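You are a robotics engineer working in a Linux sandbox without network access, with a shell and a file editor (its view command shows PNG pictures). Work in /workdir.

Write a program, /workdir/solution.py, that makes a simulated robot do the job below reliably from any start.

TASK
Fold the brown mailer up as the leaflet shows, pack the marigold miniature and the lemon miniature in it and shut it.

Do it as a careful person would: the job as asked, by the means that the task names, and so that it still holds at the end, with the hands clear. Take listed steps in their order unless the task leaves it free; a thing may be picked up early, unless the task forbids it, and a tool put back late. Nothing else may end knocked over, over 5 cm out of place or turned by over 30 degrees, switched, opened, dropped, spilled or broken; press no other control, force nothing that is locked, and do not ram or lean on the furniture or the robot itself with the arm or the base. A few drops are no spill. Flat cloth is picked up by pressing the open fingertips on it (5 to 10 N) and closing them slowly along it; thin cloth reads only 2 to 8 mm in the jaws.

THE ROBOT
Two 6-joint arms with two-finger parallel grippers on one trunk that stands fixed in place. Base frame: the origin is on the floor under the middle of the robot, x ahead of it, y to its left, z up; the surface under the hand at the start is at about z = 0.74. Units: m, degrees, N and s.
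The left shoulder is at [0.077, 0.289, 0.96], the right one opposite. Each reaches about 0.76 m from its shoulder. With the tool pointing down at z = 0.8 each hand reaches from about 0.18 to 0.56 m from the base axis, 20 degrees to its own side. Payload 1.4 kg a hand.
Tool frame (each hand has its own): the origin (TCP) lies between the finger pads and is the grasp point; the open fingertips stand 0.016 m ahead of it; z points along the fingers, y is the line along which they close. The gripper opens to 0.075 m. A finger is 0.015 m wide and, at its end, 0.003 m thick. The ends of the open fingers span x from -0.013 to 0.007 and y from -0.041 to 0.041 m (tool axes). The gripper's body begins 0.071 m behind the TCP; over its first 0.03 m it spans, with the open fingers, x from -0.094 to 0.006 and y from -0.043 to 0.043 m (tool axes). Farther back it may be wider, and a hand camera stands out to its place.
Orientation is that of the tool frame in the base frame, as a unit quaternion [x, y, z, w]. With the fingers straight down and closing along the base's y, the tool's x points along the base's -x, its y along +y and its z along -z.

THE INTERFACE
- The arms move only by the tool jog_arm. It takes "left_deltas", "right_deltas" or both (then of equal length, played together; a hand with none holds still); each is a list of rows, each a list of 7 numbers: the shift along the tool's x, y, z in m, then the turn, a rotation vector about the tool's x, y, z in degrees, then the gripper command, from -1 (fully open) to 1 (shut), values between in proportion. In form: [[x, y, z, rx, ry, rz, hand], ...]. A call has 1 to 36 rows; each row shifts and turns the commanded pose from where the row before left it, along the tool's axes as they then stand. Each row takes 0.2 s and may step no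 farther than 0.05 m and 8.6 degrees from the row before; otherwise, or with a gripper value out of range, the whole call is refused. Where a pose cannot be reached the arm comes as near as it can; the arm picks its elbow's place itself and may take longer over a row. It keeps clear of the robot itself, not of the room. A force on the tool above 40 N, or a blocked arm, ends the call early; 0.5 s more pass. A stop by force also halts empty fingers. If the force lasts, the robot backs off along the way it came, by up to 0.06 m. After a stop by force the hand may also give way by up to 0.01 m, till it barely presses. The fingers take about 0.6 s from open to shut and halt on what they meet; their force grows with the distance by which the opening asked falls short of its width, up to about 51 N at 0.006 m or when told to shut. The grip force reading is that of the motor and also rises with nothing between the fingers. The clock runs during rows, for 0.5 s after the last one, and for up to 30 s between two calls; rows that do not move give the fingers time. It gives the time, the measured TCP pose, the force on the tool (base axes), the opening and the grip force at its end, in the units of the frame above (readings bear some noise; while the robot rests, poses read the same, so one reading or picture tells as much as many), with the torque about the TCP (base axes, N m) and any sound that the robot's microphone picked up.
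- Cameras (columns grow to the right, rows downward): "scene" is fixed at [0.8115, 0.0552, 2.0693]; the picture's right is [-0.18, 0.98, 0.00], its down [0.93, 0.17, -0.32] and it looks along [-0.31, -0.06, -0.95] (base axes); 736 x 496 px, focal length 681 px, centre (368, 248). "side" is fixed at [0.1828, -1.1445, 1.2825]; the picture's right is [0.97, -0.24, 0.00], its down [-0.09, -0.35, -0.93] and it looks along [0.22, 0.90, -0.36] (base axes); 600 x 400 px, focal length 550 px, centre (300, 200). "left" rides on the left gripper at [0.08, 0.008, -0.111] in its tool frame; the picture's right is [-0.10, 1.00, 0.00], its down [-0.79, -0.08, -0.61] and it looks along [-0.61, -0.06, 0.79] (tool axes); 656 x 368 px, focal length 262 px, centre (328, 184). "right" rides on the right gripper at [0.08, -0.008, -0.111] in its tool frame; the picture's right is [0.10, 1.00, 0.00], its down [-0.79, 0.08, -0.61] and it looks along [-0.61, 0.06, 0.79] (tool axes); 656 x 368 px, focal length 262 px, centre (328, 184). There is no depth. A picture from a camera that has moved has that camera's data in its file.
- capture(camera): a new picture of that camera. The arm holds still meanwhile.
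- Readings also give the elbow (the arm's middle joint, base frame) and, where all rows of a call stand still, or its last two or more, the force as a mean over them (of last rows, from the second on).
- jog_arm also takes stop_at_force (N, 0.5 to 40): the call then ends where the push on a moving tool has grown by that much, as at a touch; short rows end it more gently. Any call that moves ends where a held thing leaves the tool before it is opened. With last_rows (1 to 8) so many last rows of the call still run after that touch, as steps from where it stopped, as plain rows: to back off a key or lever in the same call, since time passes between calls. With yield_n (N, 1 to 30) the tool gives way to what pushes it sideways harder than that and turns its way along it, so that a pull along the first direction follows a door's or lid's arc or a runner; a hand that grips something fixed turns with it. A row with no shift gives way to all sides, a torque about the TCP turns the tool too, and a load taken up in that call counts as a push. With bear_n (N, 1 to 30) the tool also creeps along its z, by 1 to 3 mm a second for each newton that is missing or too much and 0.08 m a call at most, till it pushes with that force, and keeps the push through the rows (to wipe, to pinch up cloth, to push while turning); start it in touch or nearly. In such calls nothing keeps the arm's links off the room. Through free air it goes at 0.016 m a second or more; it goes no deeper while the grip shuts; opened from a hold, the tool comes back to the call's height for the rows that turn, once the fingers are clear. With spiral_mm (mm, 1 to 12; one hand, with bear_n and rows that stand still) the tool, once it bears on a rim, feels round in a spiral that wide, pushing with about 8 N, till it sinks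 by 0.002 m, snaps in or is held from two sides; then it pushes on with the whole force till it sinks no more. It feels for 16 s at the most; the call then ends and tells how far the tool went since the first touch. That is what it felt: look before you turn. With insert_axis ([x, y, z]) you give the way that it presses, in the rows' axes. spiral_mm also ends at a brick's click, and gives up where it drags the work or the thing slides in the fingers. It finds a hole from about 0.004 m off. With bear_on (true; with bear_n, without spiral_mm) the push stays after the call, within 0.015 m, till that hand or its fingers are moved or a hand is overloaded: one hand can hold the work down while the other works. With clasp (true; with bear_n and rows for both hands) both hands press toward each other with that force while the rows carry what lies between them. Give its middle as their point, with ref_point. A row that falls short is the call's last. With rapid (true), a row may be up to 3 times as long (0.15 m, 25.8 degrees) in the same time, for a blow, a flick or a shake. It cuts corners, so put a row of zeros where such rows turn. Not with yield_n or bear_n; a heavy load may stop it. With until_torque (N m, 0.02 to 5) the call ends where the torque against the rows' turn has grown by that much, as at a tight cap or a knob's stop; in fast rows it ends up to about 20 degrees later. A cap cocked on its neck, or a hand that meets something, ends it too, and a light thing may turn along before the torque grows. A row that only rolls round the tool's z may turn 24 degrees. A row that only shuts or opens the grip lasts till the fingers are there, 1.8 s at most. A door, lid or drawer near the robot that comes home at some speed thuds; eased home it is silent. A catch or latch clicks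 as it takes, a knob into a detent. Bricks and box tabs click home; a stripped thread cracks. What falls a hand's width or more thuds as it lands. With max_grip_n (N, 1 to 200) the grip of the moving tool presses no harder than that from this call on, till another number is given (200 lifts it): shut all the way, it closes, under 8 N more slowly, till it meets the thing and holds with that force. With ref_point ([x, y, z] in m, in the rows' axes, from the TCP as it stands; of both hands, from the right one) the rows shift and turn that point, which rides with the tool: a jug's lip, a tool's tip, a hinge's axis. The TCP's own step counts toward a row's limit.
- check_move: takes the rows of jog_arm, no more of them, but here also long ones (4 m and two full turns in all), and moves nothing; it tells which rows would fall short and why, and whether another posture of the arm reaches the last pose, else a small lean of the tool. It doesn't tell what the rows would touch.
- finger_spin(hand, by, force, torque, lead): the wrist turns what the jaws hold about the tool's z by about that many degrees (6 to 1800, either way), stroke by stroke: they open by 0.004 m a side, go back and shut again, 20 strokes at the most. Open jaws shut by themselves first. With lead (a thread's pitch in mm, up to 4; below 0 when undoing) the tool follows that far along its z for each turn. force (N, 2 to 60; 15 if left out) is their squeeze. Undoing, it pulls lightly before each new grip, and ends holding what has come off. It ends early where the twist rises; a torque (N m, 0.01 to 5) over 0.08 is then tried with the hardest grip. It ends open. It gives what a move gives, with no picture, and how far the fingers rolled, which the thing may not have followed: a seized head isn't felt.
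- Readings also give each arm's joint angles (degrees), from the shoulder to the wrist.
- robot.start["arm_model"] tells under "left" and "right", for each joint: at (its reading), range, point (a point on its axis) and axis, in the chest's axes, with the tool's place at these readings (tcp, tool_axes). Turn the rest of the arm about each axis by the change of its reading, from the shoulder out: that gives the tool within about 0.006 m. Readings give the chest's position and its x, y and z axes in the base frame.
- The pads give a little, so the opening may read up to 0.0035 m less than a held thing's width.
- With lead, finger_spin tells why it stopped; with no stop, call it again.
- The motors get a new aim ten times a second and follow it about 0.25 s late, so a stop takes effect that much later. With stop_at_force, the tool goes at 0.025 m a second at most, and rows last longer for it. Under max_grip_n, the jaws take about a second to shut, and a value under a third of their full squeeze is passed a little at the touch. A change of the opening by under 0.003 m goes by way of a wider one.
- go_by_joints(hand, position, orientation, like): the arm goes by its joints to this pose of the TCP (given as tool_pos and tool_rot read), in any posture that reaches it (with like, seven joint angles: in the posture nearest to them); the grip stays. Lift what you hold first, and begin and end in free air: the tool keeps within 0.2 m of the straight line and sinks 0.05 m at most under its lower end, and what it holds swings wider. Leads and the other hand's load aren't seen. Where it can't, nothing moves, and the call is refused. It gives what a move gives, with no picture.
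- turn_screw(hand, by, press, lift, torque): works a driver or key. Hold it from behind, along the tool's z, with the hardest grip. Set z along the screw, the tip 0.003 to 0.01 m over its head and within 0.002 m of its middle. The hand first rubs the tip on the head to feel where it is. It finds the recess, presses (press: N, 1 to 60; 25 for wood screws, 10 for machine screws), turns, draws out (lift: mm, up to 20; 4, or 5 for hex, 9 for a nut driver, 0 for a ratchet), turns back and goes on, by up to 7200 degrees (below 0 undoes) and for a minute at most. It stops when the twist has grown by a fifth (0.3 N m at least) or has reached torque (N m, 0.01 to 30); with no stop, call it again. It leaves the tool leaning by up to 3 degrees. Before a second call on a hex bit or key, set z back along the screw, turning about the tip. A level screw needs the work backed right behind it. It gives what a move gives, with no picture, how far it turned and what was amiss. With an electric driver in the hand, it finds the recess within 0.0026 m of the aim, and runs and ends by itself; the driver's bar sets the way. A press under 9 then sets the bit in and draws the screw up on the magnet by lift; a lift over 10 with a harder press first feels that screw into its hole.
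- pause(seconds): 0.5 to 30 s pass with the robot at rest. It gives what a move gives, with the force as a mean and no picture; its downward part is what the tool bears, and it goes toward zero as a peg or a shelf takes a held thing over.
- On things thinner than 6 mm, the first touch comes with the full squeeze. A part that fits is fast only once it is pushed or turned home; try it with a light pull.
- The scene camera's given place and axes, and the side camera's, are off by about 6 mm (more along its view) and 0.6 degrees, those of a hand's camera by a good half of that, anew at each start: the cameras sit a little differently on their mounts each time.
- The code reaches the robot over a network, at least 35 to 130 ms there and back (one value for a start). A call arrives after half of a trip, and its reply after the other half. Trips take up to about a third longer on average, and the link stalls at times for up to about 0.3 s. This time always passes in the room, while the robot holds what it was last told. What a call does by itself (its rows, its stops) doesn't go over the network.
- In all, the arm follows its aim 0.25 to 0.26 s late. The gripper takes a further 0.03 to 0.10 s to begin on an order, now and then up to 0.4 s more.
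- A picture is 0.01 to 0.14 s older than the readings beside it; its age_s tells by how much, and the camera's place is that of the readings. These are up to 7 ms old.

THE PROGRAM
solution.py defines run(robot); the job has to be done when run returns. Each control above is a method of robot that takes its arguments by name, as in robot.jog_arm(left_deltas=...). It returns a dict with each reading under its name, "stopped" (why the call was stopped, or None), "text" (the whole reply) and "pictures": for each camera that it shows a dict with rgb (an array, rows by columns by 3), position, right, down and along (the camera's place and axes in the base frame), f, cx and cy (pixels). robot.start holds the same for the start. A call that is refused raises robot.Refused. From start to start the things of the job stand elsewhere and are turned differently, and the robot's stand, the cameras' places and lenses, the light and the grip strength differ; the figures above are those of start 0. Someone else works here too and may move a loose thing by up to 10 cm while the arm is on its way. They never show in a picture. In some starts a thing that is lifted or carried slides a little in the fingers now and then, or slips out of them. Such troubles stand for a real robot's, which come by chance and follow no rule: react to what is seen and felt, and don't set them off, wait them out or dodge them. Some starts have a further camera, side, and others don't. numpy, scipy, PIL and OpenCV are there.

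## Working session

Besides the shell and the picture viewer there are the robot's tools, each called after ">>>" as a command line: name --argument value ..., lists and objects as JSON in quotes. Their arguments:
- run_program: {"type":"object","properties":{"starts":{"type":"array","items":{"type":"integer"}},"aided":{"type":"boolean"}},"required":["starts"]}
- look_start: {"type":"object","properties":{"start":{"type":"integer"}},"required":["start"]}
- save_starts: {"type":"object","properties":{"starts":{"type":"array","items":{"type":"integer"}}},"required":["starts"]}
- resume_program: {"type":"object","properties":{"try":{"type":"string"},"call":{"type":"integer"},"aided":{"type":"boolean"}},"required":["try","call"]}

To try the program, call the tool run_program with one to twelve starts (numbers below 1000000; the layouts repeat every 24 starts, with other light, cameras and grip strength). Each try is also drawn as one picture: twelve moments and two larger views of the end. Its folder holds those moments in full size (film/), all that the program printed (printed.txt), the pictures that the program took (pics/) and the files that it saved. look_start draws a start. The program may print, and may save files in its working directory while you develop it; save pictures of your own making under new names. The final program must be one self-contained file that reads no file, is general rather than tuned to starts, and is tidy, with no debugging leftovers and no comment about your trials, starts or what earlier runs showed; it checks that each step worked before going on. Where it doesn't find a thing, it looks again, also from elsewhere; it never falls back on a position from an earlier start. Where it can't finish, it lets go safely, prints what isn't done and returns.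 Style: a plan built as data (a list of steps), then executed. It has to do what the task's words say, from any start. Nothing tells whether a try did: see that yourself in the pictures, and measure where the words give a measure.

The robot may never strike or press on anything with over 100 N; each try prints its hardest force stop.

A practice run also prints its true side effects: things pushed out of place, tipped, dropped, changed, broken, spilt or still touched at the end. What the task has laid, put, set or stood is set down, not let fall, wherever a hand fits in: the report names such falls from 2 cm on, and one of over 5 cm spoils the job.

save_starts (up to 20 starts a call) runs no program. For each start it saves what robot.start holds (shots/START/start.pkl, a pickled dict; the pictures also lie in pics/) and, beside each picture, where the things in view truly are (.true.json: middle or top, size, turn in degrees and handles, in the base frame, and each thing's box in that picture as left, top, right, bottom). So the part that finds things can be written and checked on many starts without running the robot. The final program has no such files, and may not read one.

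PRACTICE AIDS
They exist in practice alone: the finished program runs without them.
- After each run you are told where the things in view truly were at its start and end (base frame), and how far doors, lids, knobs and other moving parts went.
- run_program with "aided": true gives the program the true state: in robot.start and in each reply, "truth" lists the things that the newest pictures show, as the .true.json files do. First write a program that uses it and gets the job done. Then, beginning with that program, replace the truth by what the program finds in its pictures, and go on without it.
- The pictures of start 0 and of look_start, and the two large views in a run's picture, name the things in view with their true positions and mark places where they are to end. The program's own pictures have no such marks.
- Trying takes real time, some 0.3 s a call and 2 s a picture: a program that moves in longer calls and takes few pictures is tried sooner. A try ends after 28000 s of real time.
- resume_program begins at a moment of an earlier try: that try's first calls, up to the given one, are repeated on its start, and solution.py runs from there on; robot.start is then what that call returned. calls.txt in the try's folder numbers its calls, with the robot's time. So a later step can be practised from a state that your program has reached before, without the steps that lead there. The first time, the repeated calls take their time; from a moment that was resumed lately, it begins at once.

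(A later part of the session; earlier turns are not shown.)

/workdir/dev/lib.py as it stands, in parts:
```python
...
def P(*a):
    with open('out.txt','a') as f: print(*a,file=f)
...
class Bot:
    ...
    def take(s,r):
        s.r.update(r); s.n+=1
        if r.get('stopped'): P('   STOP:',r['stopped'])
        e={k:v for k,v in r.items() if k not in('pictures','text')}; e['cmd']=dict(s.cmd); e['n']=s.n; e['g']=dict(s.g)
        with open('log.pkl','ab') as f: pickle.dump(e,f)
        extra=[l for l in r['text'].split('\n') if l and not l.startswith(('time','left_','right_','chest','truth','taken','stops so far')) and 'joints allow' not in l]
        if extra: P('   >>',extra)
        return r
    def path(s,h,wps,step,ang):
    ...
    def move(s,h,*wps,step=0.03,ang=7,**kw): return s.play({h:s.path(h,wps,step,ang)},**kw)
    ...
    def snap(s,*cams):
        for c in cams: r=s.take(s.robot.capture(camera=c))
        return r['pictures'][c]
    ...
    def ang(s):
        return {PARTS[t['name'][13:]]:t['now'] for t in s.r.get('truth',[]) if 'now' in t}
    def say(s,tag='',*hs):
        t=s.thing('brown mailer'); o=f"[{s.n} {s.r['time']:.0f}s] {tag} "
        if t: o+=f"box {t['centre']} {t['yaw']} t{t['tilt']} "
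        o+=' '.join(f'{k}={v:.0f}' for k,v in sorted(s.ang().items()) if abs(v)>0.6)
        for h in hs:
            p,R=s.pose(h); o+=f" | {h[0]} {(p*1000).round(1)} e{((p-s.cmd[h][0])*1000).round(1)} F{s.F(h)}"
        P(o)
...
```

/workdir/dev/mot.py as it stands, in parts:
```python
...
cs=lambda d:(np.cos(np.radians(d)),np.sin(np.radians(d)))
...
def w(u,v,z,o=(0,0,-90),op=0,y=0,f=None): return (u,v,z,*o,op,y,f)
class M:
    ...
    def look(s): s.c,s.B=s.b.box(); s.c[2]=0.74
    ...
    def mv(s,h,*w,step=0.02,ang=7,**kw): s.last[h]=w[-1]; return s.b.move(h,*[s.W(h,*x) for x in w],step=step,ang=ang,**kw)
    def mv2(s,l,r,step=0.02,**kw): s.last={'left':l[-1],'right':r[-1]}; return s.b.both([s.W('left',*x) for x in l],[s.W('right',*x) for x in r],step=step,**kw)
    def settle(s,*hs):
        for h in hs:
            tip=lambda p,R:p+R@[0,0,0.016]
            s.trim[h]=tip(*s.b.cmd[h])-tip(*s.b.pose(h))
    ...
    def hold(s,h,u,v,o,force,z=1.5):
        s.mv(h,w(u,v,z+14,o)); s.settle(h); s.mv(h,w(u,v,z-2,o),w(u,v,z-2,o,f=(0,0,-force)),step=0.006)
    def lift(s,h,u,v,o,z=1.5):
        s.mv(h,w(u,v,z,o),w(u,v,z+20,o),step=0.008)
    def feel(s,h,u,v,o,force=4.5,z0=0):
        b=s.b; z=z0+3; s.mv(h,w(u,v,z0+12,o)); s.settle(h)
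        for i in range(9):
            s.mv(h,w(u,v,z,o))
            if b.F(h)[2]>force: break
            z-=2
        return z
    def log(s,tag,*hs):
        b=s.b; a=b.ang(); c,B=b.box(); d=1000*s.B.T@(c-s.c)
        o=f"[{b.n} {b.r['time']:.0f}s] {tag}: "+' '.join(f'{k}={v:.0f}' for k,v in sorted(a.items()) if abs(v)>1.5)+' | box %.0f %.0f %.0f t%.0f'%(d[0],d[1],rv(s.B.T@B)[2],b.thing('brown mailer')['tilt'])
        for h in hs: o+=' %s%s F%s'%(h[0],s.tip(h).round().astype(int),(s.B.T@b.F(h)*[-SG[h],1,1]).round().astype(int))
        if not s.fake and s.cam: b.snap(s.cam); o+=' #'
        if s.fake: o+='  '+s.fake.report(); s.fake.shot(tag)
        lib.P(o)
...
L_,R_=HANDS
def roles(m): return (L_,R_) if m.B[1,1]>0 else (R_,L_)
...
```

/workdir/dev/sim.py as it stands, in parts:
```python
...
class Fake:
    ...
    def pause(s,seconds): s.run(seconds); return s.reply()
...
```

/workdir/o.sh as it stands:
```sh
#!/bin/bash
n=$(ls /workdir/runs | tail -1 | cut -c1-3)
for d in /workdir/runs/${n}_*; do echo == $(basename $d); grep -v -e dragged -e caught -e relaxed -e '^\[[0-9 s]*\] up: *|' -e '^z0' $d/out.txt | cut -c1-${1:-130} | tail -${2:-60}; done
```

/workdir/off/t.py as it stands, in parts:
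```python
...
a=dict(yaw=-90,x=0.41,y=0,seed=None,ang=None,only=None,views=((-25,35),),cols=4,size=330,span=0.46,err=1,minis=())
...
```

```bash
cd /workdir; ./o.sh 200
```

```text
== 033_start4
[31 56s] start box [0.411, -0.034, 0.741] -1.0 t0 F=23
[34 61s] hold base: F=23 | box 0 0 0 t0 l[-8 27  5] F[-1  7 28]
[36 66s] 90: F=93 | box 0 -1 0 t0 r[ 18 -53  37] F[-3 -4  0]
[37 68s] 140: F=141 lfe=-4 rfe=-4 | box 0 -1 0 t0 r[ 20 -22  28] F[-7 -5  5]
[38 69s] 160: F=150 lfe=-25 rfe=-25 | box 0 -1 0 t0 r[ 20 -18  21] F[-4 -7 13]
[39 70s] 178: F=164 lfe=-75 rfe=-75 | box 0 -1 0 t0 r[ 19 -15  10] F[-2 -7 22]
[40 86s] waited: F=165 lfe=-82 rfe=-82 | box 0 -1 0 t0 r[ 19 -16  10] F[-1 -3 21]
[41 88s] up: F=99 lfe=-47 rfe=-47 | box -1 -1 0 t0 r[ 23 -96  75] F[ 1  0 -3]
[42 99s] later: F=99 lfe=-47 rfe=-47 | box -1 -1 0 t0 r[  20 -100   76] F[ 3  0 -2]
[43 103s] pushed out: B=2 F=77 lfe=-47 rfe=-47 | box -1 -1 0 t2 r[ 17 -61  34] F[5 8 1]
[44 104s] released: F=84 lfe=-47 rfe=-47 | box -1 -1 0 t0 r[ 23 -38  36] F[-8 -5  1]
[45 106s] pushed out: F=80 lfe=-46 rfe=-47 | box -1 -1 0 t1 r[ 17 -59  31] F[ 1 12 12]
[46 107s] released: F=84 lfe=-46 rfe=-47 | box -1 -2 0 t0 r[ 22 -37  36] F[-7 -4  2]
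[47 110s] pushed out: F=83 lfe=-46 rfe=-46 | box -1 -2 0 t0 r[ 19 -53  20] F[-5 13 20]
[48 112s] released: F=84 lfe=-44 rfe=-45 | box -1 -3 0 t0 r[ 21 -38  37] F[-8 -5  1]
```

View /workdir/runs/033_start4/film.png

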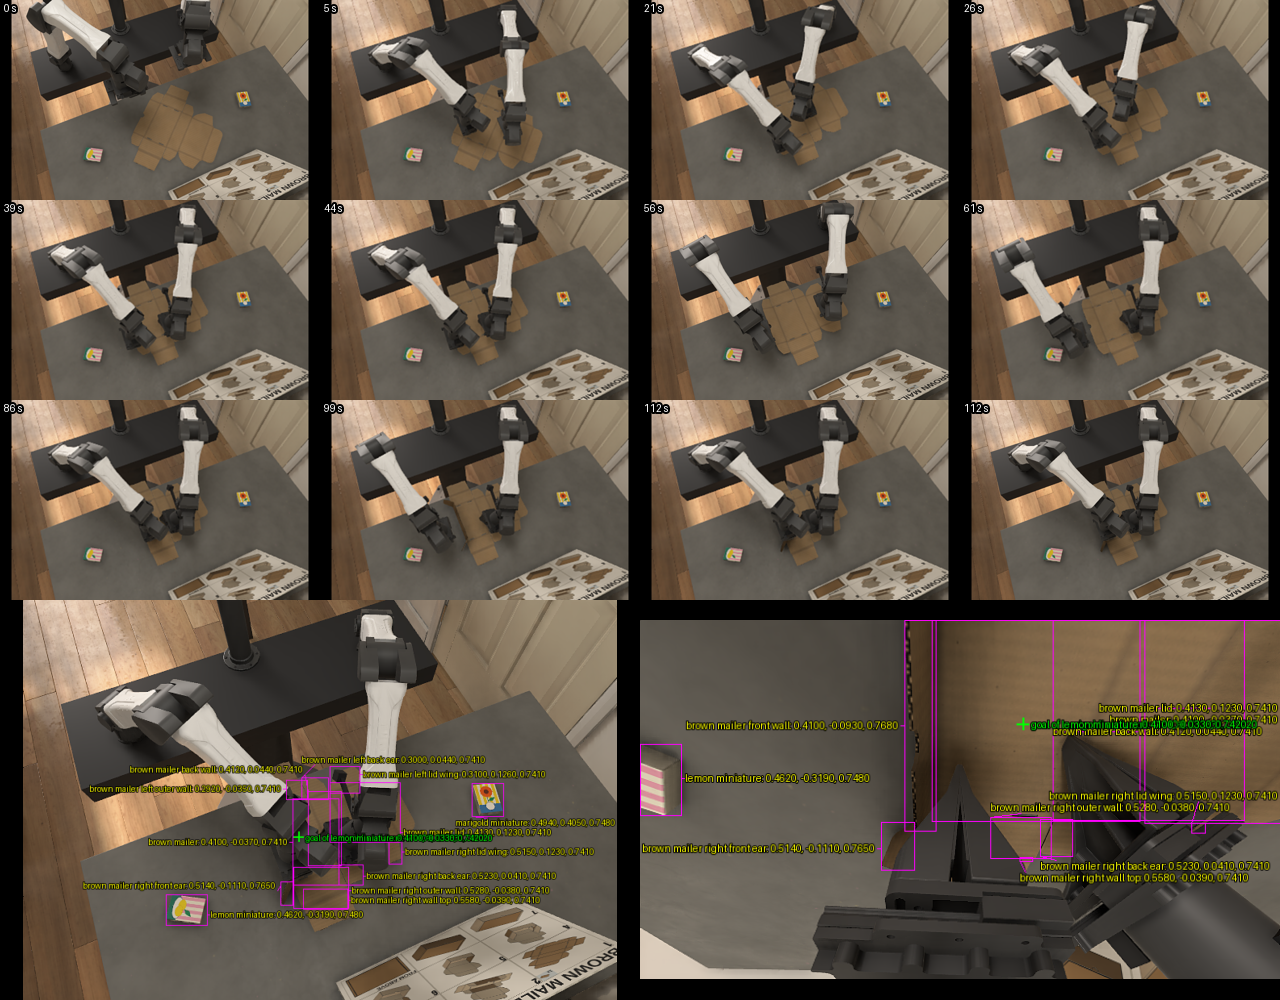

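```bash
cd /workdir
cat >> dev/mot.py <<'E'
def creep(m,ang=122,waits=(0.5,4,15,30,90)):
    k,h=roles(m); u=20; H=(-15,25,(0,32,0)); o=lambda l:(0,-l,180)
    W={h:[w(u,-150,90,o(15)),w(u,-125,40,o(20))],k:[w(-15,70,110,H[2]),w(*H[:2],35,H[2])]}; m.mv2(W[L_],W[R_],step=0.04)
    m.hold(k,*H,18); m.log('hold base',k); m.look()
    m.mv(h,w(u,-122,16,o(25)),step=0.008); m.settle(h)
    def pt(t,r,l,f=0): c,s=cs(t); return w(u,-53.5-r*c-3*s,r*s+3*max(0,-c),o(l),f=(0,f*s,f*c))
    m.mv(h,w(u,-112,10,o(25)),w(u,-100,11,o(25)),pt(35,40,28,3),pt(60,38,30,4),pt(90,38,30,5),step=0.008); m.log('90',h)
    for t in waits:
        m.mv(h,pt(90,38,30,5),pt(ang,38,24,5),step=0.008); m.log('in',h)
        while t>0: m.b.take(m.b.robot.pause(seconds=min(t,30))); t-=30; m.log('waited',h)
        m.mv(h,pt(90,40,28),pt(45,42,28)); m.log('up',h)
E
cat > solution.py <<'E'
import sys; sys.path.insert(0,'/workdir/dev')
from mot import *
@guard
def run(robot):
    b=Bot(robot,('030_start4',30)); b.snap('scene'); m=M(b); b.say('start')
    creep(m)
E
```

```text
(no output)
```

>>> resume_program --try "030_start4" --call 30 --aided true

```text
start 4: the program ran to its end; ended at 228 s after 23 calls; force stops 0; side effects: mailer is still touched; picture: runs/034_start4/film.png
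truly, at the start (base frame, m): brown mailer middle [0.454, 0.009, 0.741], turned -48.0 degrees; marigold miniature middle [0.494, 0.405, 0.748], turned 73.0 degrees; brown mailer inside top [0.457, 0.012, 0.742], turned -48.0 degrees; lemon miniature middle [0.462, -0.319, 0.748], turned -31.0 degrees; brown mailer front wall middle [0.394, -0.045, 0.741], turned to 0.0 degrees (shut 90.0, open 0.0); brown mailer left front ear middle [0.32, 0.038, 0.741], turned to -0.0 degrees (shut 90.0, open 0.0); brown mailer right front ear middle [0.47, -0.127, 0.741], turned to -0.0 degrees (shut 90.0, open 0.0); brown mailer left inner wall middle [0.335, 0.139, 0.741], turned to 0.0 degrees (shut 90.0, open 0.0); brown mailer left wall top middle [0.354, 0.118, 0.741], turned to 0.0 degrees (shut 90.0, open 0.0); brown mailer left outer wall middle [0.374, 0.096, 0.741], turned to -0.0 degrees (shut 90.0, open 0.0); brown mailer left back ear middle [0.437, 0.145, 0.741], turned to 0.0 degrees (shut 90.0, open 0.0); brown mailer right outer wall middle [0.533, -0.078, 0.741], turned to -0.0 degrees (shut 90.0, open 0.0); brown mailer right wall top middle [0.553, -0.1, 0.741], turned to 0.0 degrees (shut 90.0, open 0.0); brown mailer right inner wall middle [0.572, -0.121, 0.741], turned to 0.0 degrees (shut 90.0, open 0.0); brown mailer back wall middle [0.513, 0.063, 0.741], turned to -0.0 degrees (shut 90.0, open 0.0); brown mailer left lid wing middle [0.504, 0.193, 0.741], turned to 0.0 degrees (shut 90.0, open 0.0)
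truly, at the end (base frame, m): brown mailer middle [0.41, -0.036, 0.741], turned -1.0 degrees; marigold miniature middle [0.494, 0.405, 0.748], turned 73.0 degrees; brown mailer inside top [0.41, -0.032, 0.742], turned -1.0 degrees; lemon miniature middle [0.462, -0.319, 0.748], turned -31.0 degrees; brown mailer front wall middle [0.409, -0.095, 0.767], turned to 78.5 degrees (shut 90.0, open 0.0); brown mailer back wall middle [0.411, 0.045, 0.741], turned to 0.1 degrees (shut 90.0, open 0.0); brown mailer right front ear middle [0.521, -0.096, 0.766], turned to 0.1 degrees (shut 90.0, open 0.0); brown mailer right back ear middle [0.523, 0.041, 0.741], turned to 0.1 degrees (shut 90.0, open 0.0); brown mailer right outer wall middle [0.528, -0.038, 0.741], turned to 0.0 degrees (shut 90.0, open 0.0); brown mailer lid middle [0.412, 0.124, 0.741], turned to -0.0 degrees (shut 90.0, open 0.0); brown mailer left back ear middle [0.299, 0.045, 0.741], turned to 0.1 degrees (shut 90.0, open 0.0); brown mailer left front ear middle [0.297, -0.093, 0.766], turned to 0.1 degrees (shut 90.0, open 0.0); brown mailer right wall top middle [0.557, -0.039, 0.741], turned to -0.0 degrees (shut 90.0, open 0.0); brown mailer left outer wall middle [0.292, -0.034, 0.741], turned to 0.0 degrees (shut 90.0, open 0.0); brown mailer right lid wing middle [0.515, 0.124, 0.741], turned to 0.1 degrees (shut 90.0, open 0.0); brown mailer left lid wing middle [0.31, 0.127, 0.741], turned to 0.1 degrees (shut 90.0, open 0.0)
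truly, parts that move: brown mailer front wall turns from 90 (shut) to 0 (open) degrees: 0 at the start, 0 to 132.1 on the way, 78.5 at the end; brown mailer left front ear turns from 90 (shut) to 0 (open) degrees: -0 at the start, -0 to 0.1 on the way, 0.1 at the end; brown mailer right front ear turns from 90 (shut) to 0 (open) degrees: -0 at the start, -0 to 0.1 on the way, 0.1 at the end; brown mailer left inner wall turns from 90 (shut) to 0 (open) degrees: 0 at the start, 0 to 0 on the way, 0 at the end; brown mailer left wall top turns from 90 (shut) to 0 (open) degrees: 0 at the start, 0 to 0 on the way, 0 at the end; brown mailer left outer wall turns from 90 (shut) to 0 (open) degrees: -0 at the start, -0 to -0 on the way, 0 at the end; brown mailer left back ear turns from 90 (shut) to 0 (open) degrees: 0 at the start, 0 to 0.1 on the way, 0.1 at the end; brown mailer right outer wall turns from 90 (shut) to 0 (open) degrees: -0 at the start, -0 to 0.1 on the way, 0 at the end
```

```bash
cd /workdir; ./o.sh 200
```

```text
== 034_start4
[31 56s] start box [0.411, -0.034, 0.741] -1.0 t0 F=23
[34 61s] hold base: F=23 | box 0 0 0 t0 l[-8 27  5] F[ 1  6 29]
[36 66s] 90: F=93 | box 0 -1 0 t0 r[ 18 -53  36] F[ 3 -2 -1]
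[37 67s] in: F=127 | box 0 -1 0 t0 r[ 21 -30  34] F[-7 -5  3]
[38 68s] waited: F=128 | box 0 -1 0 t0 r[ 21 -29  34] F[-8 -5  3]
[39 70s] up: F=67 | box 0 -1 0 t0 r[ 18 -84  27] F[ 5  2 -2]
[40 72s] in: F=128 | box 0 -1 0 t0 r[ 22 -29  34] F[-9 -4  3]
[41 77s] waited: F=129 | box 0 -1 0 t0 r[ 22 -29  33] F[-6 -4  2]
[42 78s] up: F=75 | box 0 -1 0 t0 r[ 19 -86  26] F[ 4  0 -2]
[43 81s] in: F=128 | box 0 -1 0 t0 r[ 24 -29  35] F[-7 -5  2]
[44 96s] waited: F=129 | box -1 -1 0 t0 r[ 24 -29  34] F[-3 -3  1]
[45 98s] up: F=76 | box -1 -1 0 t0 r[ 20 -86  26] F[ 4  1 -1]
[46 100s] in: F=128 | box -1 -1 0 t0 r[ 24 -29  35] F[-6 -4  1]
[47 131s] waited: F=130 | box -1 -1 0 t0 r[ 24 -29  34] F[-1 -1  1]
[48 132s] up: F=77 | box -1 -1 0 t0 r[ 19 -84  27] F[4 1 0]
[49 134s] in: F=130 | box -1 -1 0 t0 r[ 23 -29  34] F[-7 -4  1]
[50 165s] waited: F=131 | box -1 -2 0 t0 r[ 23 -28  33] F[ 0 -2  0]
[51 196s] waited: F=132 | box -1 -2 0 t0 r[ 22 -28  33] F[ 0 -1  0]
[52 226s] waited: F=132 | box -1 -2 0 t0 r[ 22 -28  33] F[ 0 -1  1]
[53 228s] up: F=78 | box -1 -2 0 t0 r[ 18 -86  26] F[ 5  1 -2]
```

```bash
cd /workdir
cat off/blk.py; cat off/t.py; cat off/kin.py
```

```text
import sys; sys.path.insert(0,'/workdir/dev')
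from mot import *
import itertools
def pts():
    P={}
    P['slab']=A([[x,y,z] for x in np.linspace(-94,6,6) for y in np.linspace(-43,43,5) for z in(-71,-101)])
    P['motor']=A([[-44+33*np.cos(a),33*np.sin(a),z] for a in np.arange(12)*.52 for z in(-105,-140,-180)])
    P['cam']=A([[x,y,z] for x in(74,98) for y in(-4,20) for z in(-107,-131)])
    P['fing']=A([[x0*t+(-7)*(1-t) if x0<0 else 6,y,16-87*t] for t in np.linspace(.2,1,5) for x0 in(-90,6) for y in(-7,7)])
    return P
class Q(M):
    def __init__(s,x): s.c=A([x,0,0.74]); s.B=Rz(-90)
if __name__=='__main__':
  for x in(0.38,0.47):
    m=Q(x)
    for u,v,lu,lv,hd in itertools.product((20,),(88,),(38,50),(-10,-22,-32),(0,30,55)):
        p,R,g=m.W('left',u,v,0,lu,lv,hd); best=(999,'')
        low=999
        for k,V in pts().items():
            W=((p+V@R.T/1000-m.c)@m.B)*1000; dv=53.5-W[:,1]; r=np.hypot(dv,W[:,2]); a=np.degrees(np.arctan2(W[:,2],dv)); ok=(r<107)&(abs(W[:,0])<202)|(r<160)&(abs(W[:,0])<138)
            if k!='fing': low=min(low,W[:,2].min())
            if ok.any(): i=np.argmin(np.where(ok,a,999)); best=min(best,(round(a[i]),k,round(r[i]),round(W[i,0])))
        print(x,(u,v,lu,lv,hd),'margin',round(ik('left',p,R)[1]),'low',round(low),best)
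import sys,os; sys.path.insert(0,'/workdir/dev'); os.chdir('/workdir/off')
from sim import *
import lib,mot; lib.P=mot.P=print
a=dict(yaw=-90,x=0.41,y=0,seed=None,ang=None,only=None,views=((-25,35),),cols=4,size=330,span=0.46,err=1,minis=())
for s in sys.argv[2:]: k,v=s.split('=',1); a[k]=eval(v)
if os.path.exists('log.pkl'): os.remove('log.pkl')
r=Fake(c=(a['x'],a['y']),yaw=a['yaw'],seed=a['seed'],ang=a['ang'],err=a['err'],minis=a['minis']); m=mot.M(Bot(r),r)
for st in sys.argv[1].split(','):
    n,*arg=st.split(':'); getattr(mot,n)(m,*[eval(x) if x[-1].isdigit() else x for x in arg])
if a['only']!=0: r.sheet(views=a['views'],only=a['only'],cols=a['cols'],size=a['size'],span=a['span'])
import sys; sys.path.insert(0,'/workdir/dev'); sys.path.insert(0,'/workdir/off')
from sim import *
from mot import *
import itertools
from blk import Q,pts
K=Fake()
def setarm(h,p,R,g=1):
    q,mg=ik(h,p,R); q=q.copy(); q[4]-=90; K.d.qpos[K.aq[h]]=np.radians(q)
    for k in(1,-1): K.d.joint(f'{h}f{k}').qpos[0]=0.0375*(1-g)/2
    return mg
def gap(m,wl,wr):
    a=setarm('left',*m.W('left',*wl)); b=setarm('right',*m.W('right',*wr)); mujoco.mj_kinematics(K.m,K.d); return (*K.hands_gap(),round(a),round(b))
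def block(m,w):
    p,R,g=m.W('left',*w); best=(999,''); low=999
    for k,V in pts().items():
        W=((p+V@R.T/1000-m.c)@m.B)*1000; dv=53.5-W[:,1]; r=np.hypot(dv,W[:,2]); a=np.degrees(np.arctan2(W[:,2],dv)); ok=(r<107)&(abs(W[:,0])<202)|(r<160)&(abs(W[:,0])<138)
        if k!='fing': low=min(low,W[:,2].min())
        if ok.any(): i=np.argmin(np.where(ok,a,999)); best=min(best,(round(a[i]),k,round(r[i]),round(W[i,0])))
    return best,round(low)
SP=np.load('/workdir/off/sph.npy')
def spheres(h,p,R):
    q,_=ik(h,p,R); p,R,C=fk(h,q,True); s=SG[h]; R3=Rz(-s*q[0])@Ry(q[1]+q[2]); R4=R3@Ry(q[3]); T=[(R3,C[2]),(R4,C[3]),(R,p)]
    return A([T[int(x[0])][0]@x[1:4]+T[int(x[0])][1] for x in SP])
def sgap(m,wl,wr):
    a=spheres('left',*m.W('left',*wl)[:2]); b=spheres('right',*m.W('right',*wr)[:2]); g=np.linalg.norm(a[:,None]-b[None],axis=2)-SP[:,4][:,None]-SP[:,4][None]
    return round(1000*g.min()),tuple(int(x) for x in np.unravel_index(g.argmin(),g.shape))
```

```bash
cd /workdir; ls dev; cat dev/sim.py
```

```text
__pycache__
lib.py
mot.py
mot_old.py
sim.py
"offline stand-in for the robot: own arm + box model, for designing motions"
import numpy as np, mujoco, cv2, copy
from lib import *
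def mir(P): return [(-u,v) for u,v in P]
def flip(P): return [(u,-v) for u,v in P]
def rect(u,v0,v1): return [(-u,v0),(u,v0),(u,v1),(-u,v1)]
EAR=[(88.3,55.5),(135,55.5),(138,59),(138,89.5),(112,104.5),(88.3,106.3)]
WING=[(82.4,109.5),(95,113),(106,121),(116,133),(123,144),(129,156),(129,192),(82.4,208.5)]
TUCK=[(-78.5,212.1),(78.5,212.1),(78.5,242),(73,255),(60,261),(-60,261),(-73,255),(-78.5,242)]
PAN={'base':(None,None,None,[(-90,-53),(90,-53),(90,53),(-90,53)],0),
 'F':('base',(0,-53.5),(-1,0),rect(88.3,-106.7,-53.5),176),'B':('base',(0,53.5),(1,0),rect(88.3,53.5,107.6),176),
 'L':('B',(0,107.6),(1,0),rect(82.4,107.6,212.1),165),'T':('L',(0,212.1),(1,0),TUCK,157)}
for s,k in((1,'r'),(-1,'l')):
    m=(lambda P:P) if s>0 else mir
    PAN[k+'fe']=('F',(s*88.3,0),(0,-s),m(flip(EAR)),51); PAN[k+'be']=('B',(s*88.3,0),(0,-s),m(EAR),51); PAN[k+'w']=('L',(s*82.4,0),(0,-s),m(WING),100)
    PAN[k+'o']=('base',(s*90.8,0),(0,-s),m([(90.8,-54.3),(144.9,-54.3),(144.9,54.3),(90.8,54.3)]),107)
    PAN[k+'t']=(k+'o',(s*144.9,0),(0,-s),m([(144.9,-52),(149.5,-51.3),(149.5,51.3),(144.9,52)]),104)
    PAN[k+'i']=(k+'t',(s*149.5,0),(0,-s),m([(149.5,-51),(202.3,-48.5),(202.3,48.5),(149.5,51)]),102)
TH=1.5; STICKY=('T','ri','li')
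FING=[(x,y,z) for z,x0,t in((16,-7,3),(-10,-24,7),(-71,-90,20)) for x in(x0,6) for y in(0,t)]
f=lambda P:' '.join('%.5f'%(x/1000) for p in P for x in p)
def xml(c,yaw,mu,minis):
    assets=''
    def body(n):
        nonlocal assets
        par,pv,ax,poly,ln=PAN[n]; assets+=f'<mesh name="{n}" vertex="{f([(u,v,z) for u,v in poly for z in(-TH/2,TH/2)])}"/>'
        j='<freejoint/>' if par is None else f'<joint name="{n}" pos="{f([(*pv,0)])}" axis="{ax[0]} {ax[1]} 0" range="0 178" limited="true" armature="4e-6" damping="{ln*1.5e-5}" frictionloss="{ln*5e-5}"/>'
        at=f'pos="{c[0]} {c[1]} {0.74+TH/2000}" euler="0 0 {yaw}"' if par is None else ''
        return f'<body name="{n}" {at}>{j}<geom name="{n}" type="mesh" mesh="{n}" density="330" friction="{1.6 if n in STICKY else mu}"/>'+''.join(body(k) for k in PAN if PAN[k][0]==n)+'</body>'
    box=body('base'); arms=''; act=''
    for s in(1,-1): assets+=f'<mesh name="fing{s}" vertex="{f([(x,s*y,z) for x,y,z in FING])}"/>'
    for h in HANDS:
        s=SG[h]; ct='contype="2" conaffinity="1"'; G='gravcomp="1"'; I=lambda m:f'<inertial pos="0 0 0.05" mass="{m}" diaginertia="0.002 0.002 0.002"/>'
        J=lambda i,ax,fr:f'<joint name="{h}{i}" axis="{ax}" frictionloss="{fr}" armature="0.03"/>'
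        fing=''.join(f'<body {G}><joint name="{h}f{k}" type="slide" axis="0 {k} 0" armature="0.3" damping="30"/><geom name="{h[0]}.fing{k}" type="mesh" mesh="fing{k}" mass="0.03" friction="0.7" {ct}/></body>' for k in(1,-1))
        arms+=f'''<body pos="0.06 {s*0.3} 0.96" {G}>{J(0,f"0 0 {-s}",0.4)}{I(0.2)}<body pos="0.02 0 0" {G}>{J(1,"0 1 0",0.5)}{I(0.8)}<geom name="{h[0]}.upper" type="capsule" fromto="0 0 0 0 0 0.264" size="0.035" {ct}/>
<body pos="0 0 0.264" {G}>{J(2,"0 1 0",0.5)}{I(0.6)}<geom name="{h[0]}.fore" type="capsule" fromto="-0.06 0 0 -0.06 0 0.245" size="0.033" {ct}/>
<body pos="-0.06 0 0.245" {G}>{J(3,"0 1 0",0.25)}{I(0.3)}<geom name="{h[0]}.j4" type="capsule" fromto="0 0 0 0 0 0.07" size="0.033" {ct}/><geom name="{h[0]}.j5" type="capsule" fromto="0 0 0.0733 -0.055 0 0.0733" size="0.03" {ct}/>
<body pos="0 0 0.0733" {G}>{J(4,f"{-s} 0 0",0.08)}{I(0.2)}<body {G}>{J(5,f"0 0 {-s}",0.05)}{I(0.3)}<body name="{h}" pos="0.044 0 0.167" {G}><body name="{h}true" {G}>{I(0.01)}
<geom name="{h[0]}.slab" type="box" pos="-0.044 0 -0.086" size="0.05 0.043 0.015" {ct}/><geom name="{h[0]}.motor" type="cylinder" pos="-0.044 0 -0.14" size="0.032 0.04" {ct}/>
<geom name="{h[0]}.cam" type="box" pos="0.086 {s*0.008} -0.119" size="0.012 0.012 0.012" {ct}/><geom name="{h[0]}.stalk" type="capsule" fromto="-0.02 0 -0.125 0.08 {s*0.008} -0.122" size="0.004" {ct}/>{fing}</body></body></body></body></body></body></body></body>'''
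        act+=''.join(f'<position joint="{h}{i}" kp="{kp}" kv="{kv}"/>' for i,(kp,kv) in enumerate(((250,8),(400,14),(250,12),(13,1.2),(15,1),(15,1))))
        act+=''.join(f'<position name="{h}f{k}" joint="{h}f{k}" kp="17000" forcerange="-51 51"/>' for k in(1,-1))
    ms=''.join(f'<body name="m{i}" pos="{p[0]} {p[1]} 0.748" euler="0 0 {p[2]}"><freejoint/><geom name="m{i}" type="box" size="0.026 0.037 0.008" mass="0.03" friction="0.6"/></body>' for i,p in enumerate(minis))
    eq=''.join(f'<joint name="lock{k}" joint1="{k}" polycoef="1.5708 0 0 0 0" active="false"/>' for k in('ro','rt','ri','lo','lt','li'))
    return f'''<mujoco><option timestep="0.001" integrator="implicitfast" cone="elliptic" impratio="20"/><default><geom solref="0.003 1" solimp="0.97 0.995 0.0005"/></default><asset>{assets}</asset>
<worldbody><geom name="table" type="plane" size="2 2 1" pos="0 0 0.74" friction="0.7" conaffinity="3"/>{box}{ms}{arms}</worldbody><actuator>{act}</actuator><equality>{eq}</equality></mujoco>'''
NAME={v:k for k,v in PARTS.items()}
class Fake:
    class Refused(Exception): pass
    def __init__(s,c=(0.41,0.0),yaw=-90,seed=None,ang=None,err=1.0,minis=()):
        rng=np.random.default_rng(seed); s.rng=rng; e=0 if seed is None else err
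        s.m=m=mujoco.MjModel.from_xml_string(xml(c,yaw,0.5+e*rng.uniform(-.1,.15),minis)); s.d=d=mujoco.MjData(m)
        s.K=[k for k in PAN if k!='base']; s.qa=A([m.joint(k).qposadr[0] for k in s.K]); s.ji=A([m.joint(k).id for k in s.K]); s.ln=A([PAN[k][4] for k in s.K])/1000
        s.mx=np.zeros(len(s.K)); s.th0=np.zeros(len(s.K)); s.ratio=0.555*(1+e*rng.uniform(-.05,.05)); s.cmd={}; s.g={}; s.touch={}; s.gap=(9,''); s.snaps=[]; s.marg=(999,)
        for k,a in (ang or {}).items():
            i=s.K.index(k); s.mx[i]=a/s.ratio+7 if a>0 else 0; s.th0[i]=a; d.qpos[s.qa[i]]=np.radians(a)
        s.aq={h:A([m.joint(h+str(i)).qposadr[0] for i in range(6)]) for h in HANDS}; s.av={h:A([m.joint(h+str(i)).dofadr[0] for i in range(6)]) for h in HANDS}
        for n,h in enumerate(HANDS):
            s.cmd[h]=(A([0.3,SG[h]*0.35,0.97]),D); s.g[h]=1; q=s.q(h,*s.cmd[h]); d.qpos[s.aq[h]]=q; d.ctrl[8*n:8*n+6]=q
            m.body(h+'true').pos[:]=e*rng.normal(size=3)*[0.002,0.002,0.001]; m.body(h+'true').quat[:]=np.roll(Rot.from_rotvec(e*rng.normal(size=3)*0.04).as_quat(),1)
        s.aim=d.ctrl.copy(); s.run(0.3); s.start=s.reply()
    def q(s,h,p,R):
        q,mg=ik(h,p,R); s.marg=min(s.marg,(round(float(mg)),h[0],*[int(x) for x in q])); q=np.clip(q,LIM[:,0],LIM[:,1]); q[4]-=90; return np.radians(q)
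    def crease(s):
        a=np.degrees(s.d.qpos[s.qa]); s.mx=np.maximum(s.mx,a); mx=np.maximum(s.mx,10); top=np.maximum(0,s.ratio*(mx-7)*np.clip((mx-10)/5,0,1)); w=mx-top
        s.th0=np.clip(s.th0,a-w,a+w); s.th0=np.minimum(s.th0,top); s.m.jnt_stiffness[s.ji]=0.8*s.ln*(1+0.002*mx)/np.radians(w); s.m.qpos_spring[s.qa]=np.radians(s.th0)
        A_=dict(zip(s.K,a))
        for n,k in enumerate('rl'):
            if abs(A_[k+'o']-90)<7 and abs(A_[k+'o']+A_[k+'t']+A_[k+'i']-270)<4 and A_[k+'t']>55: s.d.eq_active[3*n:3*n+3]=1
    def run(s,T):
        m,d=s.m,s.d
        for i in range(int(round(T/0.005))):
            k=np.tile([0.035]*6+[0.03]*2,2); d.ctrl[:]+=(s.aim-d.ctrl)*k; s.crease(); mujoco.mj_step(m,d,5)
            if i%10==0:
                for j,c in enumerate(d.contact):
                    a,b=m.geom(c.geom1).name,m.geom(c.geom2).name
                    if '.' in a or '.' in b:
                        F=np.zeros(6); mujoco.mj_contactForce(m,d,j,F); key=':'.join(sorted((a,b),key=lambda x:'.' not in x)).replace('fing1','f').replace('fing-1','f'); s.touch[key]=max(s.touch.get(key,0),F[0])
    def hands_gap(s):
        G={h:[i for i in range(s.m.ngeom) if s.m.geom(i).name.startswith(h+'.')] for h in 'lr'}
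        return min((round(1000*(mujoco.mj_geomDistance(s.m,s.d,a,b,0.12,None) or 0.12)),s.m.geom(a).name+'/'+s.m.geom(b).name) for a in G['l'] for b in G['r'])
    def jog_arm(s,left_deltas=None,right_deltas=None,max_grip_n=None,**kw):
        rows={h:r for h,r in(('left',left_deltas),('right',right_deltas)) if r}
        for h in rows:
            if max_grip_n:
                for k in(1,-1): s.m.actuator(f'{h}f{k}').forcerange[0]=-min(51,max_grip_n)
        for i in range(len(next(iter(rows.values())))):
            for half in(0,1):
                for h,r in rows.items():
                    p,R=s.cmd[h]; x=A(r[i]); n=8*HANDS.index(h); t=0.5+half/2
                    c=(p+R@x[:3]*t,R@Rot.from_rotvec(np.radians(x[3:6])*t).as_matrix()); s.aim[n:n+6]=s.q(h,*c); s.aim[n+6:n+8]=0.0375*(1-x[6])/2-(0.003 if x[6]>=1 else 0)*(s.opening(h)>0.0005)
                    if half: s.cmd[h]=c
                s.run(0.1)
            g=s.hands_gap(); s.gap=min(s.gap,g) if s.gap[1] else g
        s.run(0.5); return s.reply()
    def opening(s,h): return float(sum(s.d.joint(f'{h}f{k}').qpos[0] for k in(1,-1)))
    def pause(s,seconds): s.run(seconds); return s.reply()
    def capture(s,camera): r=s.reply(); r['pictures']={camera:None}; return r
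    def reply(s):
        m,d=s.m,s.d; r={'time':d.time,'stopped':None,'text':'','pictures':{}}
        for n,h in enumerate(HANDS):
            b=d.body(h); r[h+'_tool_pos']=b.xpos.copy(); r[h+'_tool_rot']=np.roll(b.xquat,-1); r[h+'_opening']=max(0,s.opening(h)); r[h+'_grasp_force']=abs(d.actuator_force[8*n+6])
            Jp,Jr=np.zeros((3,m.nv)),np.zeros((3,m.nv)); mujoco.mj_jacBody(m,d,Jp,Jr,b.id); J=np.vstack([Jp,Jr])[:,s.av[h]]
            r[h+'_ft_force']=-np.linalg.lstsq(J.T,d.actuator_force[8*n:8*n+6],rcond=1e-3)[0][:3].round(1)
        b=d.body('base'); R=b.xmat.reshape(3,3)
        r['truth']=[{'name':'brown mailer','centre':[round(float(x),4) for x in b.xpos],'yaw':round(float(np.degrees(np.arctan2(R[1,0],R[0,0]))),1),'tilt':round(float(np.degrees(np.arccos(min(1,R[2,2])))))}]
        r['truth']+=[{'name':'brown mailer '+NAME[k],'now':round(float(np.degrees(d.qpos[q])),1)} for k,q in zip(s.K,s.qa)]
        return r
    def report(s):
        o=' '.join(f'{k}={v:.0f}' for k,v in s.touch.items())+f' | gap{s.gap[0]}{" "+s.gap[1] if s.gap[0]<25 else ""} lim{s.marg[:2] if s.marg[0]>15 else s.marg}'; s.touch={}; s.gap=(9,''); s.marg=(999,); return o
    def shapes(s):
        from scipy.spatial import ConvexHull
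        m,d=s.m,s.d; out=[]
        for i in range(m.ngeom):
            g=m.geom(i); t=g.type[0]; z=g.size
            if t==0 or g.name[2:] in('upper',): continue
            if t==7: k=g.dataid[0]; V=m.mesh_vert[m.mesh_vertadr[k]:m.mesh_vertadr[k]+m.mesh_vertnum[k]]
            elif t==6: V=A([[a,b,c] for a in(-1,1) for b in(-1,1) for c in(-1,1)])*z
            else: V=A([[z[0]*np.cos(a),z[0]*np.sin(a),c*z[1]] for a in np.arange(10)*0.628 for c in(-1,1)])
            V=V@d.geom_xmat[i].reshape(3,3).T+d.geom_xpos[i]; H=ConvexHull(V)
            out.append((V,H.simplices,H.equations[:,:3],(150,90,80) if g.name[:2]=='l.' else (80,130,80) if g.name[:2]=='r.' else (200,200,255) if g.name[0]=='m' else (110,170,220)))
        return out
    def shot(s,tag=''): s.snaps.append((tag,s.shapes(),s.d.body('base').xpos.copy()))
    def sheet(s,path='/workdir/v/a.jpg',views=((-25,35),),cols=4,size=360,span=0.46,only=None):
        T=[]
        for tag,sh,c in (s.snaps if only is None else [s.snaps[i] for i in only]):
            for az,el in views:
                a,e=np.radians([az,el]); al=A([np.cos(a)*np.cos(e),-np.sin(a)*np.cos(e),-np.sin(e)]); rt=unit(np.cross(al,[0,0,1])); dn=np.cross(al,rt)
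                im=np.full((size,size,3),235,'u1'); Z=np.full((size,size),9.0)
                for V,S,N,col in sh:
                    Q=(V-c-[0.02,0,0.06])@np.c_[rt,dn,al]; px=Q[:,:2]*size/span+size/2
                    for tri,n in zip(S,N):
                        if n@al>-1e-3: continue
                        x0,y0=np.clip(px[tri].min(0).astype(int),0,size); x1,y1=np.clip(px[tri].max(0).astype(int)+2,0,size)
                        if x1<=x0 or y1<=y0: continue
                        mk=np.zeros((y1-y0,x1-x0),'u1'); cv2.fillConvexPoly(mk,((px[tri]-[x0,y0])*16).astype('i4'),1,shift=4)
                        try: w=np.linalg.solve(np.c_[px[tri],np.ones(3)],Q[tri,2])
                        except Exception: continue
                        zz=np.clip(w[0]*np.arange(x0,x1)[None]+w[1]*np.arange(y0,y1)[:,None]+w[2],Q[tri,2].min(),Q[tri,2].max()); k=(mk>0)&(zz<Z[y0:y1,x0:x1])
                        Z[y0:y1,x0:x1][k]=zz[k]; im[y0:y1,x0:x1][k]=np.clip(A(col)*(0.75+0.35*(n@unit([-0.5,-0.3,0.8]))),0,255)
                im[np.abs(cv2.Laplacian(np.minimum(Z,1),cv2.CV_64F))>0.004]=40; cv2.putText(im,tag,(4,14),0,0.45,(0,0,200),1); T.append(im)
        T+=[T[0]*0]*(-len(T)%cols); cv2.imwrite(path,np.vstack([np.hstack(T[i:i+cols]) for i in range(0,len(T),cols)]))
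```

```bash
cd /workdir; python - <<'E'
import re
s=open('dev/sim.py').read()
old=s[s.index("        a=np.degrees(s.d.qpos[s.qa]); s.mx=np.maximum"):s.index("        A_=dict(zip")]
new='''        a=np.degrees(s.d.qpos[s.qa]); s.mx=np.maximum(s.mx,a); mx=np.maximum(s.mx,10); top=s.ratio*(mx-10); w=mx-top
        s.th0=np.maximum(s.th0,np.minimum(top,a-8)*0+np.minimum(s.ratio*(a-10),a-10)); s.th0+=np.maximum(0,s.ratio*1.2*(a-10)-s.th0)*0.005/2.2
        s.th0=np.minimum(s.th0,np.where(a>-10,np.maximum(a+8,0),0.55*(a+10))); s.m.jnt_stiffness[s.ji]=0.8*s.ln*(1+0.003*mx)/np.radians(w); s.m.qpos_spring[s.qa]=np.radians(s.th0)
'''
s=s.replace(old,new).replace("s.ratio=0.555*","s.ratio=0.53*").replace("s.mx[i]=a/s.ratio+7 if","s.mx[i]=a/s.ratio/1.2+10 if")
s=s.replace('''range="0 178"''','''range="{-90 if n[-1]=='e' else 0} 178"''')
s=s.replace("STICKY=('T','ri','li')","STICKY=('T','ri','li','F')")
s=s.replace("""'tilt':round(float(np.degrees(np.arccos(min(1,R[2,2])))))}]""","""'tilt':round(float(np.degrees(np.arccos(min(1,R[2,2]))))),'R':R.copy()}]""")
open('dev/sim.py','w').write(s)
E
cat >> dev/mot.py <<'E'

def wait(m,t): m.b.take(m.b.robot.pause(seconds=t))
HW=(0,92,(0,48,0))
def B1(m,N=8,top=50,u=25):
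    "lift base and front wall together by the front edge"
    k,h=roles(m); O=(0,10,180); R=160.2
    W={h:[w(u,-150,90,O),w(u,-121,30,O)],k:[w(0,150,110,HW[2]),w(*HW[:2],35,HW[2])]}; m.mv2(W[L_],W[R_],step=0.04)
    m.hold(k,*HW,16); m.log('hold wall',k); m.look()
    z0=m.feel(h,u,-121,O); P('z0',z0)
    def pt(t,n,l=10): c,s=cs(t); return w(u,53.5-R*c-3,R*s+z0,(0,l,180),f=(0,n*c+1.5*s,-n*s+1.5*c*(t>0)))
    m.mv(h,w(u,-110,z0,O),pt(0,N),step=0.005); m.log('edge',h)
    m.mv(h,pt(1,N),pt(2,N),pt(3.5,N),pt(6,N),pt(15,N),pt(30,N,12),pt(top,N*0.8,15),step=0.007); m.log('top',h); wait(m,3)
    m.mv(h,pt(top-15,2),pt(top-25,-3,0),w(u,-135,60,(0,-15,180)),step=0.012); m.log('off',h)
def B2(m,top=122,u=25):
    k,h=roles(m)
    def pt(t,r,l,f=0): c,s=cs(t); return w(u,53.5-r*c-3*s,r*s-3*c,(0,-l,180),f=(0,f*s,f*c))
    m.mv(h,w(u,-130,25,(0,-38,180)),w(u,-110,20,(0,-40,180))); m.settle(h)
    m.mv(h,w(u,-82,22,(0,-40,180)),pt(25,133,40,1),pt(40,130,40,1),pt(55,128,40,2),step=0.012); m.log('55',h)
    m.mv(h,pt(70,128,40,2),pt(85,128,40,2),pt(100,128,38,2),step=0.015); m.log('100',h)
    m.mv(h,pt(top-10,128,35,2),pt(top,128,32,2),step=0.012); m.log('top',h,k); wait(m,5)
    m.mv(h,pt(top-20,128,36),pt(top-40,128,40),pt(top-60,128,42),pt(top-70,135,42),w(u,-150,140,(0,-20,180)),step=0.02); m.log('off',h)
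def B3(m,top=148,u=-25):
    h,k=roles(m); a=m.b.ang(); t0=a['B']+a['L']
    m.lift(h,*HW); m.mv(h,w(0,150,110,HW[2]),w(u,120,200,(0,15,0),50)); m.mv(k,w(0,-250,200,(0,0,180))); m.log('let go',h)
    def pt(t,d,l,op=0,n=0,dv=0):
        "F hinge line at base angle t, fingertip d up the wall, which leans l toward the lid"
        c,s=cs(t); return w(u,dv+53.5-107*c+d*cs(l)[1],107*s+d*cs(l)[0],(0,l,0),op,f=(0,n*c,-n*s))
    l=max(t0-90,-8)
    m.mv(h,pt(t0+5,95,l,60)); m.settle(h); m.mv(h,pt(t0+5,20,l,60),step=0.012); m.log('around',h)
    m.mv(h,pt(t0+5,20,l,0),pt(t0+5,20,l,0),pt(t0+5,20,l,0)); m.log('pinched',h)
    m.mv(h,pt(85,20,10,n=4),pt(100,20,25,n=6),step=0.01); m.log('100',h)
    m.mv(h,pt(115,20,40,n=6),pt(130,20,55,n=5),step=0.01); m.log('130',h)
    m.mv(h,pt(top,20,top-80,n=3),step=0.01); m.log('top',h); wait(m,5)
    m.mv(h,pt(130,20,55,n=2),pt(105,20,30,n=2),pt(85,20,10),step=0.015); m.log('back',h)
    m.mv(h,pt(65,20,5,dv=15),pt(45,20,5,dv=35),pt(25,20,5,dv=60),pt(10,20,5,dv=80),pt(2,20,5,dv=85),step=0.012); m.log('down',h)
E
python off/t.py B1,B2,B3 yaw=0 x=0.41 y=-0.02 "views=((0,10),)" cols=5 size=280 span=0.55 2>&1 | cut -c1-220
```

```text
[3 6s] hold wall:  | box 0 -0 0 t0 l[ 2 92  3] F[ 1  4 20]  l.f:B=20 | gap120 lim(15, 'l', -9, 3, 103, 73, 90, -9)
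z0 -1
[8 11s] edge:  | box 0 0 0 t0 r[  25 -110    1] F[-1 -8  5]  l.f:B=20 r.f:table=10 r.f:F=6 | gap120 lim(31, 'r')
   UNREACHABLE right (np.float64(-13.294066728408552), 21) [ 0.4389 -0.0668  0.8751] [ 33.  73.  14. 101. 103.  34.]
Traceback (most recent call last):
  File "/workdir/off/t.py", line 9, in <module>
    n,*arg=st.split(':'); getattr(mot,n)(m,*[eval(x) if x[-1].isdigit() else x for x in arg])
                          ~~~~~~~~~~~~~~^^^^^^^^^^^^^^^^^^^^^^^^^^^^^^^^^^^^^^^^^^^^^^^^^^^^^
  File "/workdir/dev/mot.py", line 211, in B1
    m.mv(h,pt(1,N),pt(2,N),pt(3.5,N),pt(6,N),pt(15,N),pt(30,N,12),pt(top,N*0.8,15),step=0.007); m.log('top',h); wait(m,3)
    ~~~~^^^^^^^^^^^^^^^^^^^^^^^^^^^^^^^^^^^^^^^^^^^^^^^^^^^^^^^^^^^^^^^^^^^^^^^^^^^^^^^^^^^^^^
  File "/workdir/dev/mot.py", line 18, in mv
    def mv(s,h,*w,step=0.02,ang=7,**kw): s.last[h]=w[-1]; return s.b.move(h,*[s.W(h,*x) for x in w],step=step,ang=ang,**kw)
                                                                 ~~~~~~~~^^^^^^^^^^^^^^^^^^^^^^^^^^^^^^^^^^^^^^^^^^^^^^^^^^
  File "/workdir/dev/lib.py", line 103, in move
    def move(s,h,*wps,step=0.03,ang=7,**kw): return s.play({h:s.path(h,wps,step,ang)},**kw)
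                                                    ~~~~~~^^^^^^^^^^^^^^^^^^^^^^^^^^^^^^^^^
  File "/workdir/dev/lib.py", line 89, in play
    if m[0]<0: P('   UNREACHABLE',h,m,v[m[1]][0],ik(h,*v[m[1]][:2])[0].round(0)); raise Halt
                                                                                  ^^^^^^^^^^
lib.Halt
```

```bash
cd /workdir; python - <<'E'
s=open('dev/mot.py').read()
s=s.replace("def B1(m,N=8,top=50,u=25):","def B1(m,N=8,top=38,u=-25):").replace("def B2(m,top=122,u=25):","def B2(m,top=122,u=-10):").replace("def B3(m,top=148,u=-25):","def B3(m,top=148,u=22):")
s=s.replace("pt(15,N),pt(30,N,12),pt(top,N*0.8,15),step=0.007)","pt(15,N),pt(27,N,6),pt(top,N*0.8,0),step=0.007)").replace("m.mv(h,pt(top-15,2),pt(top-25,-3,0),w(u,-135,60,(0,-15,180)),step=0.012)","m.mv(h,pt(top-12,3,0),pt(top-22,-3,0),w(u,-135,45,(0,-15,180)),step=0.012)")
s=s.replace("m.mv(h,w(u,-130,25,(0,-38,180)),w(u,-110,20,(0,-40,180))); m.settle(h)\n    m.mv(h,w(u,-82,22,(0,-40,180)),pt(25,133,40,1)","m.mv(h,w(u,-130,22,(0,-38,180)),w(u,-115,18,(0,-40,180))); m.settle(h)\n    m.mv(h,w(u,-84,16,(0,-40,180)),pt(20,133,40,1)")
open('dev/mot.py','w').write(s)
s=open('dev/lib.py').read()
s=s.replace(".round(0)); raise Halt",".round(0)); s.halt()").replace("    def move(s,h,*wps","    def halt(s):\n        if not hasattr(s.robot,'hands_gap'): raise Halt\n    def move(s,h,*wps")
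open('dev/lib.py','w').write(s)
E
python off/t.py B1,B2,B3 yaw=0 x=0.40 y=-0.04 "views=((0,10),)" cols=5 size=280 span=0.55 2>&1 | cut -c1-220
```

```text
[3 6s] hold wall:  | box 0 -0 0 t0 l[ 2 92  3] F[ 1  4 21]  l.f:B=21 | gap120 lim(15, 'l', -9, 3, 103, 73, 90, -9)
z0 -1
[8 11s] edge:  | box 0 0 0 t0 r[ -25 -110    1] F[-1 -8  6]  l.f:B=21 r.f:table=12 r.f:F=5 | gap120 lim(42, 'r')
[9 15s] top: B=34 F=6 | box 0 10 0 t34 r[-24 -78  96] F[ 0 -6  3]  r.f:table=4 r.f:F=9 l.f:B=22 | gap120 lim(35, 'r')
[11 21s] off: B=4 | box 0 0 0 t4 r[ -25 -134   43] F[4 2 0]  r.f:F=8 l.f:B=21 | gap120 lim(36, 'r')
[13 26s] 55: B=4 | box 1 0 0 t4 r[ -3 -16 107] F[-1  0 -2]  l.f:B=23 | gap120 lim(48, 'r')
[14 28s] 100: B=4 | box 1 0 0 t4 r[ -2  80 130] F[-4 -2 -1]  l.f:B=21 | gap65 lim(49, 'r')
[15 29s] top: B=4 | box 1 0 0 t4 r[ -2 126 112] F[-5 -4 -1] l[-1 90  3] F[ 1  1 19]  l.f:B=22 | gap21 l.slab/r.fing-1 lim(50, 'r')
[17 38s] off: B=4 | box 1 0 0 t4 r[  -2 -146  139] F[-1  1 -2]  l.f:B=21 | gap23 l.slab/r.fing-1 lim(31, 'r')
[20 45s] let go: B=5 | box 1 -0 0 t5 l[ 16 118 199] F[ 0  0 -1]  l.f:B=19 | gap120 lim(12, 'r', 1, 25, 78, 75, 90, 1)
   UNREACHABLE left (np.float64(-63.91880209540323), 10) [ 0.3817 -0.1083  0.8669] [50. 75. 14. 97. 95. 50.]
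   UNREACHABLE left (np.float64(-60.91555272166315), 0) [ 0.3822 -0.1074  0.8561] [50. 76. 14. 96. 95. 50.]
[22 49s] around: B=5 | box 1 -1 0 t5 l[ 32 -45  47] F[0 0 1]   | gap74 lim(-64, 'l', 49, 75, 13, 97, 95, 49)
   UNREACHABLE left (np.float64(-50.86130914207187), 0) [ 0.384  -0.104   0.8127] [49. 81. 14. 92. 95. 50.]
[23 50s] pinched: B=5 | box 1 -1 0 t5 l[ 32 -44  47] F[0 0 0]   | gap89 lim(-51, 'l', 49, 80, 13, 91, 95, 49)
   UNREACHABLE left (np.float64(-42.2795947729202), 0) [ 0.384  -0.0961  0.8188] [48. 80. 14. 92. 95. 49.]
[24 54s] 100: B=5 | box 1 -1 0 t5 l[ 19  79 137] F[-4 -3  2]   | gap90 lim(-47, 'l', 48, 80, 13, 91, 94, 49)
[25 56s] 130: B=5 | box 1 -1 0 t5 l[ 18 133 109] F[-1  0  2]   | gap120 lim(35, 'l')
[26 58s] top: B=5 | box 1 -1 0 t5 l[ 19 155  82] F[2 0 2]   | gap120 lim(21, 'l')
[28 66s] back: B=5 | box 1 -2 0 t5 l[ 12  38 146] F[ 5  5 -2]   | gap120 lim(22, 'l')
[29 69s] down: B=5 | box 1 -2 0 t5 l[20 29 44] F[-2 -1  2]   | gap120 lim(15, 'l', 39, 50, 53, 72, 86, 40)
```

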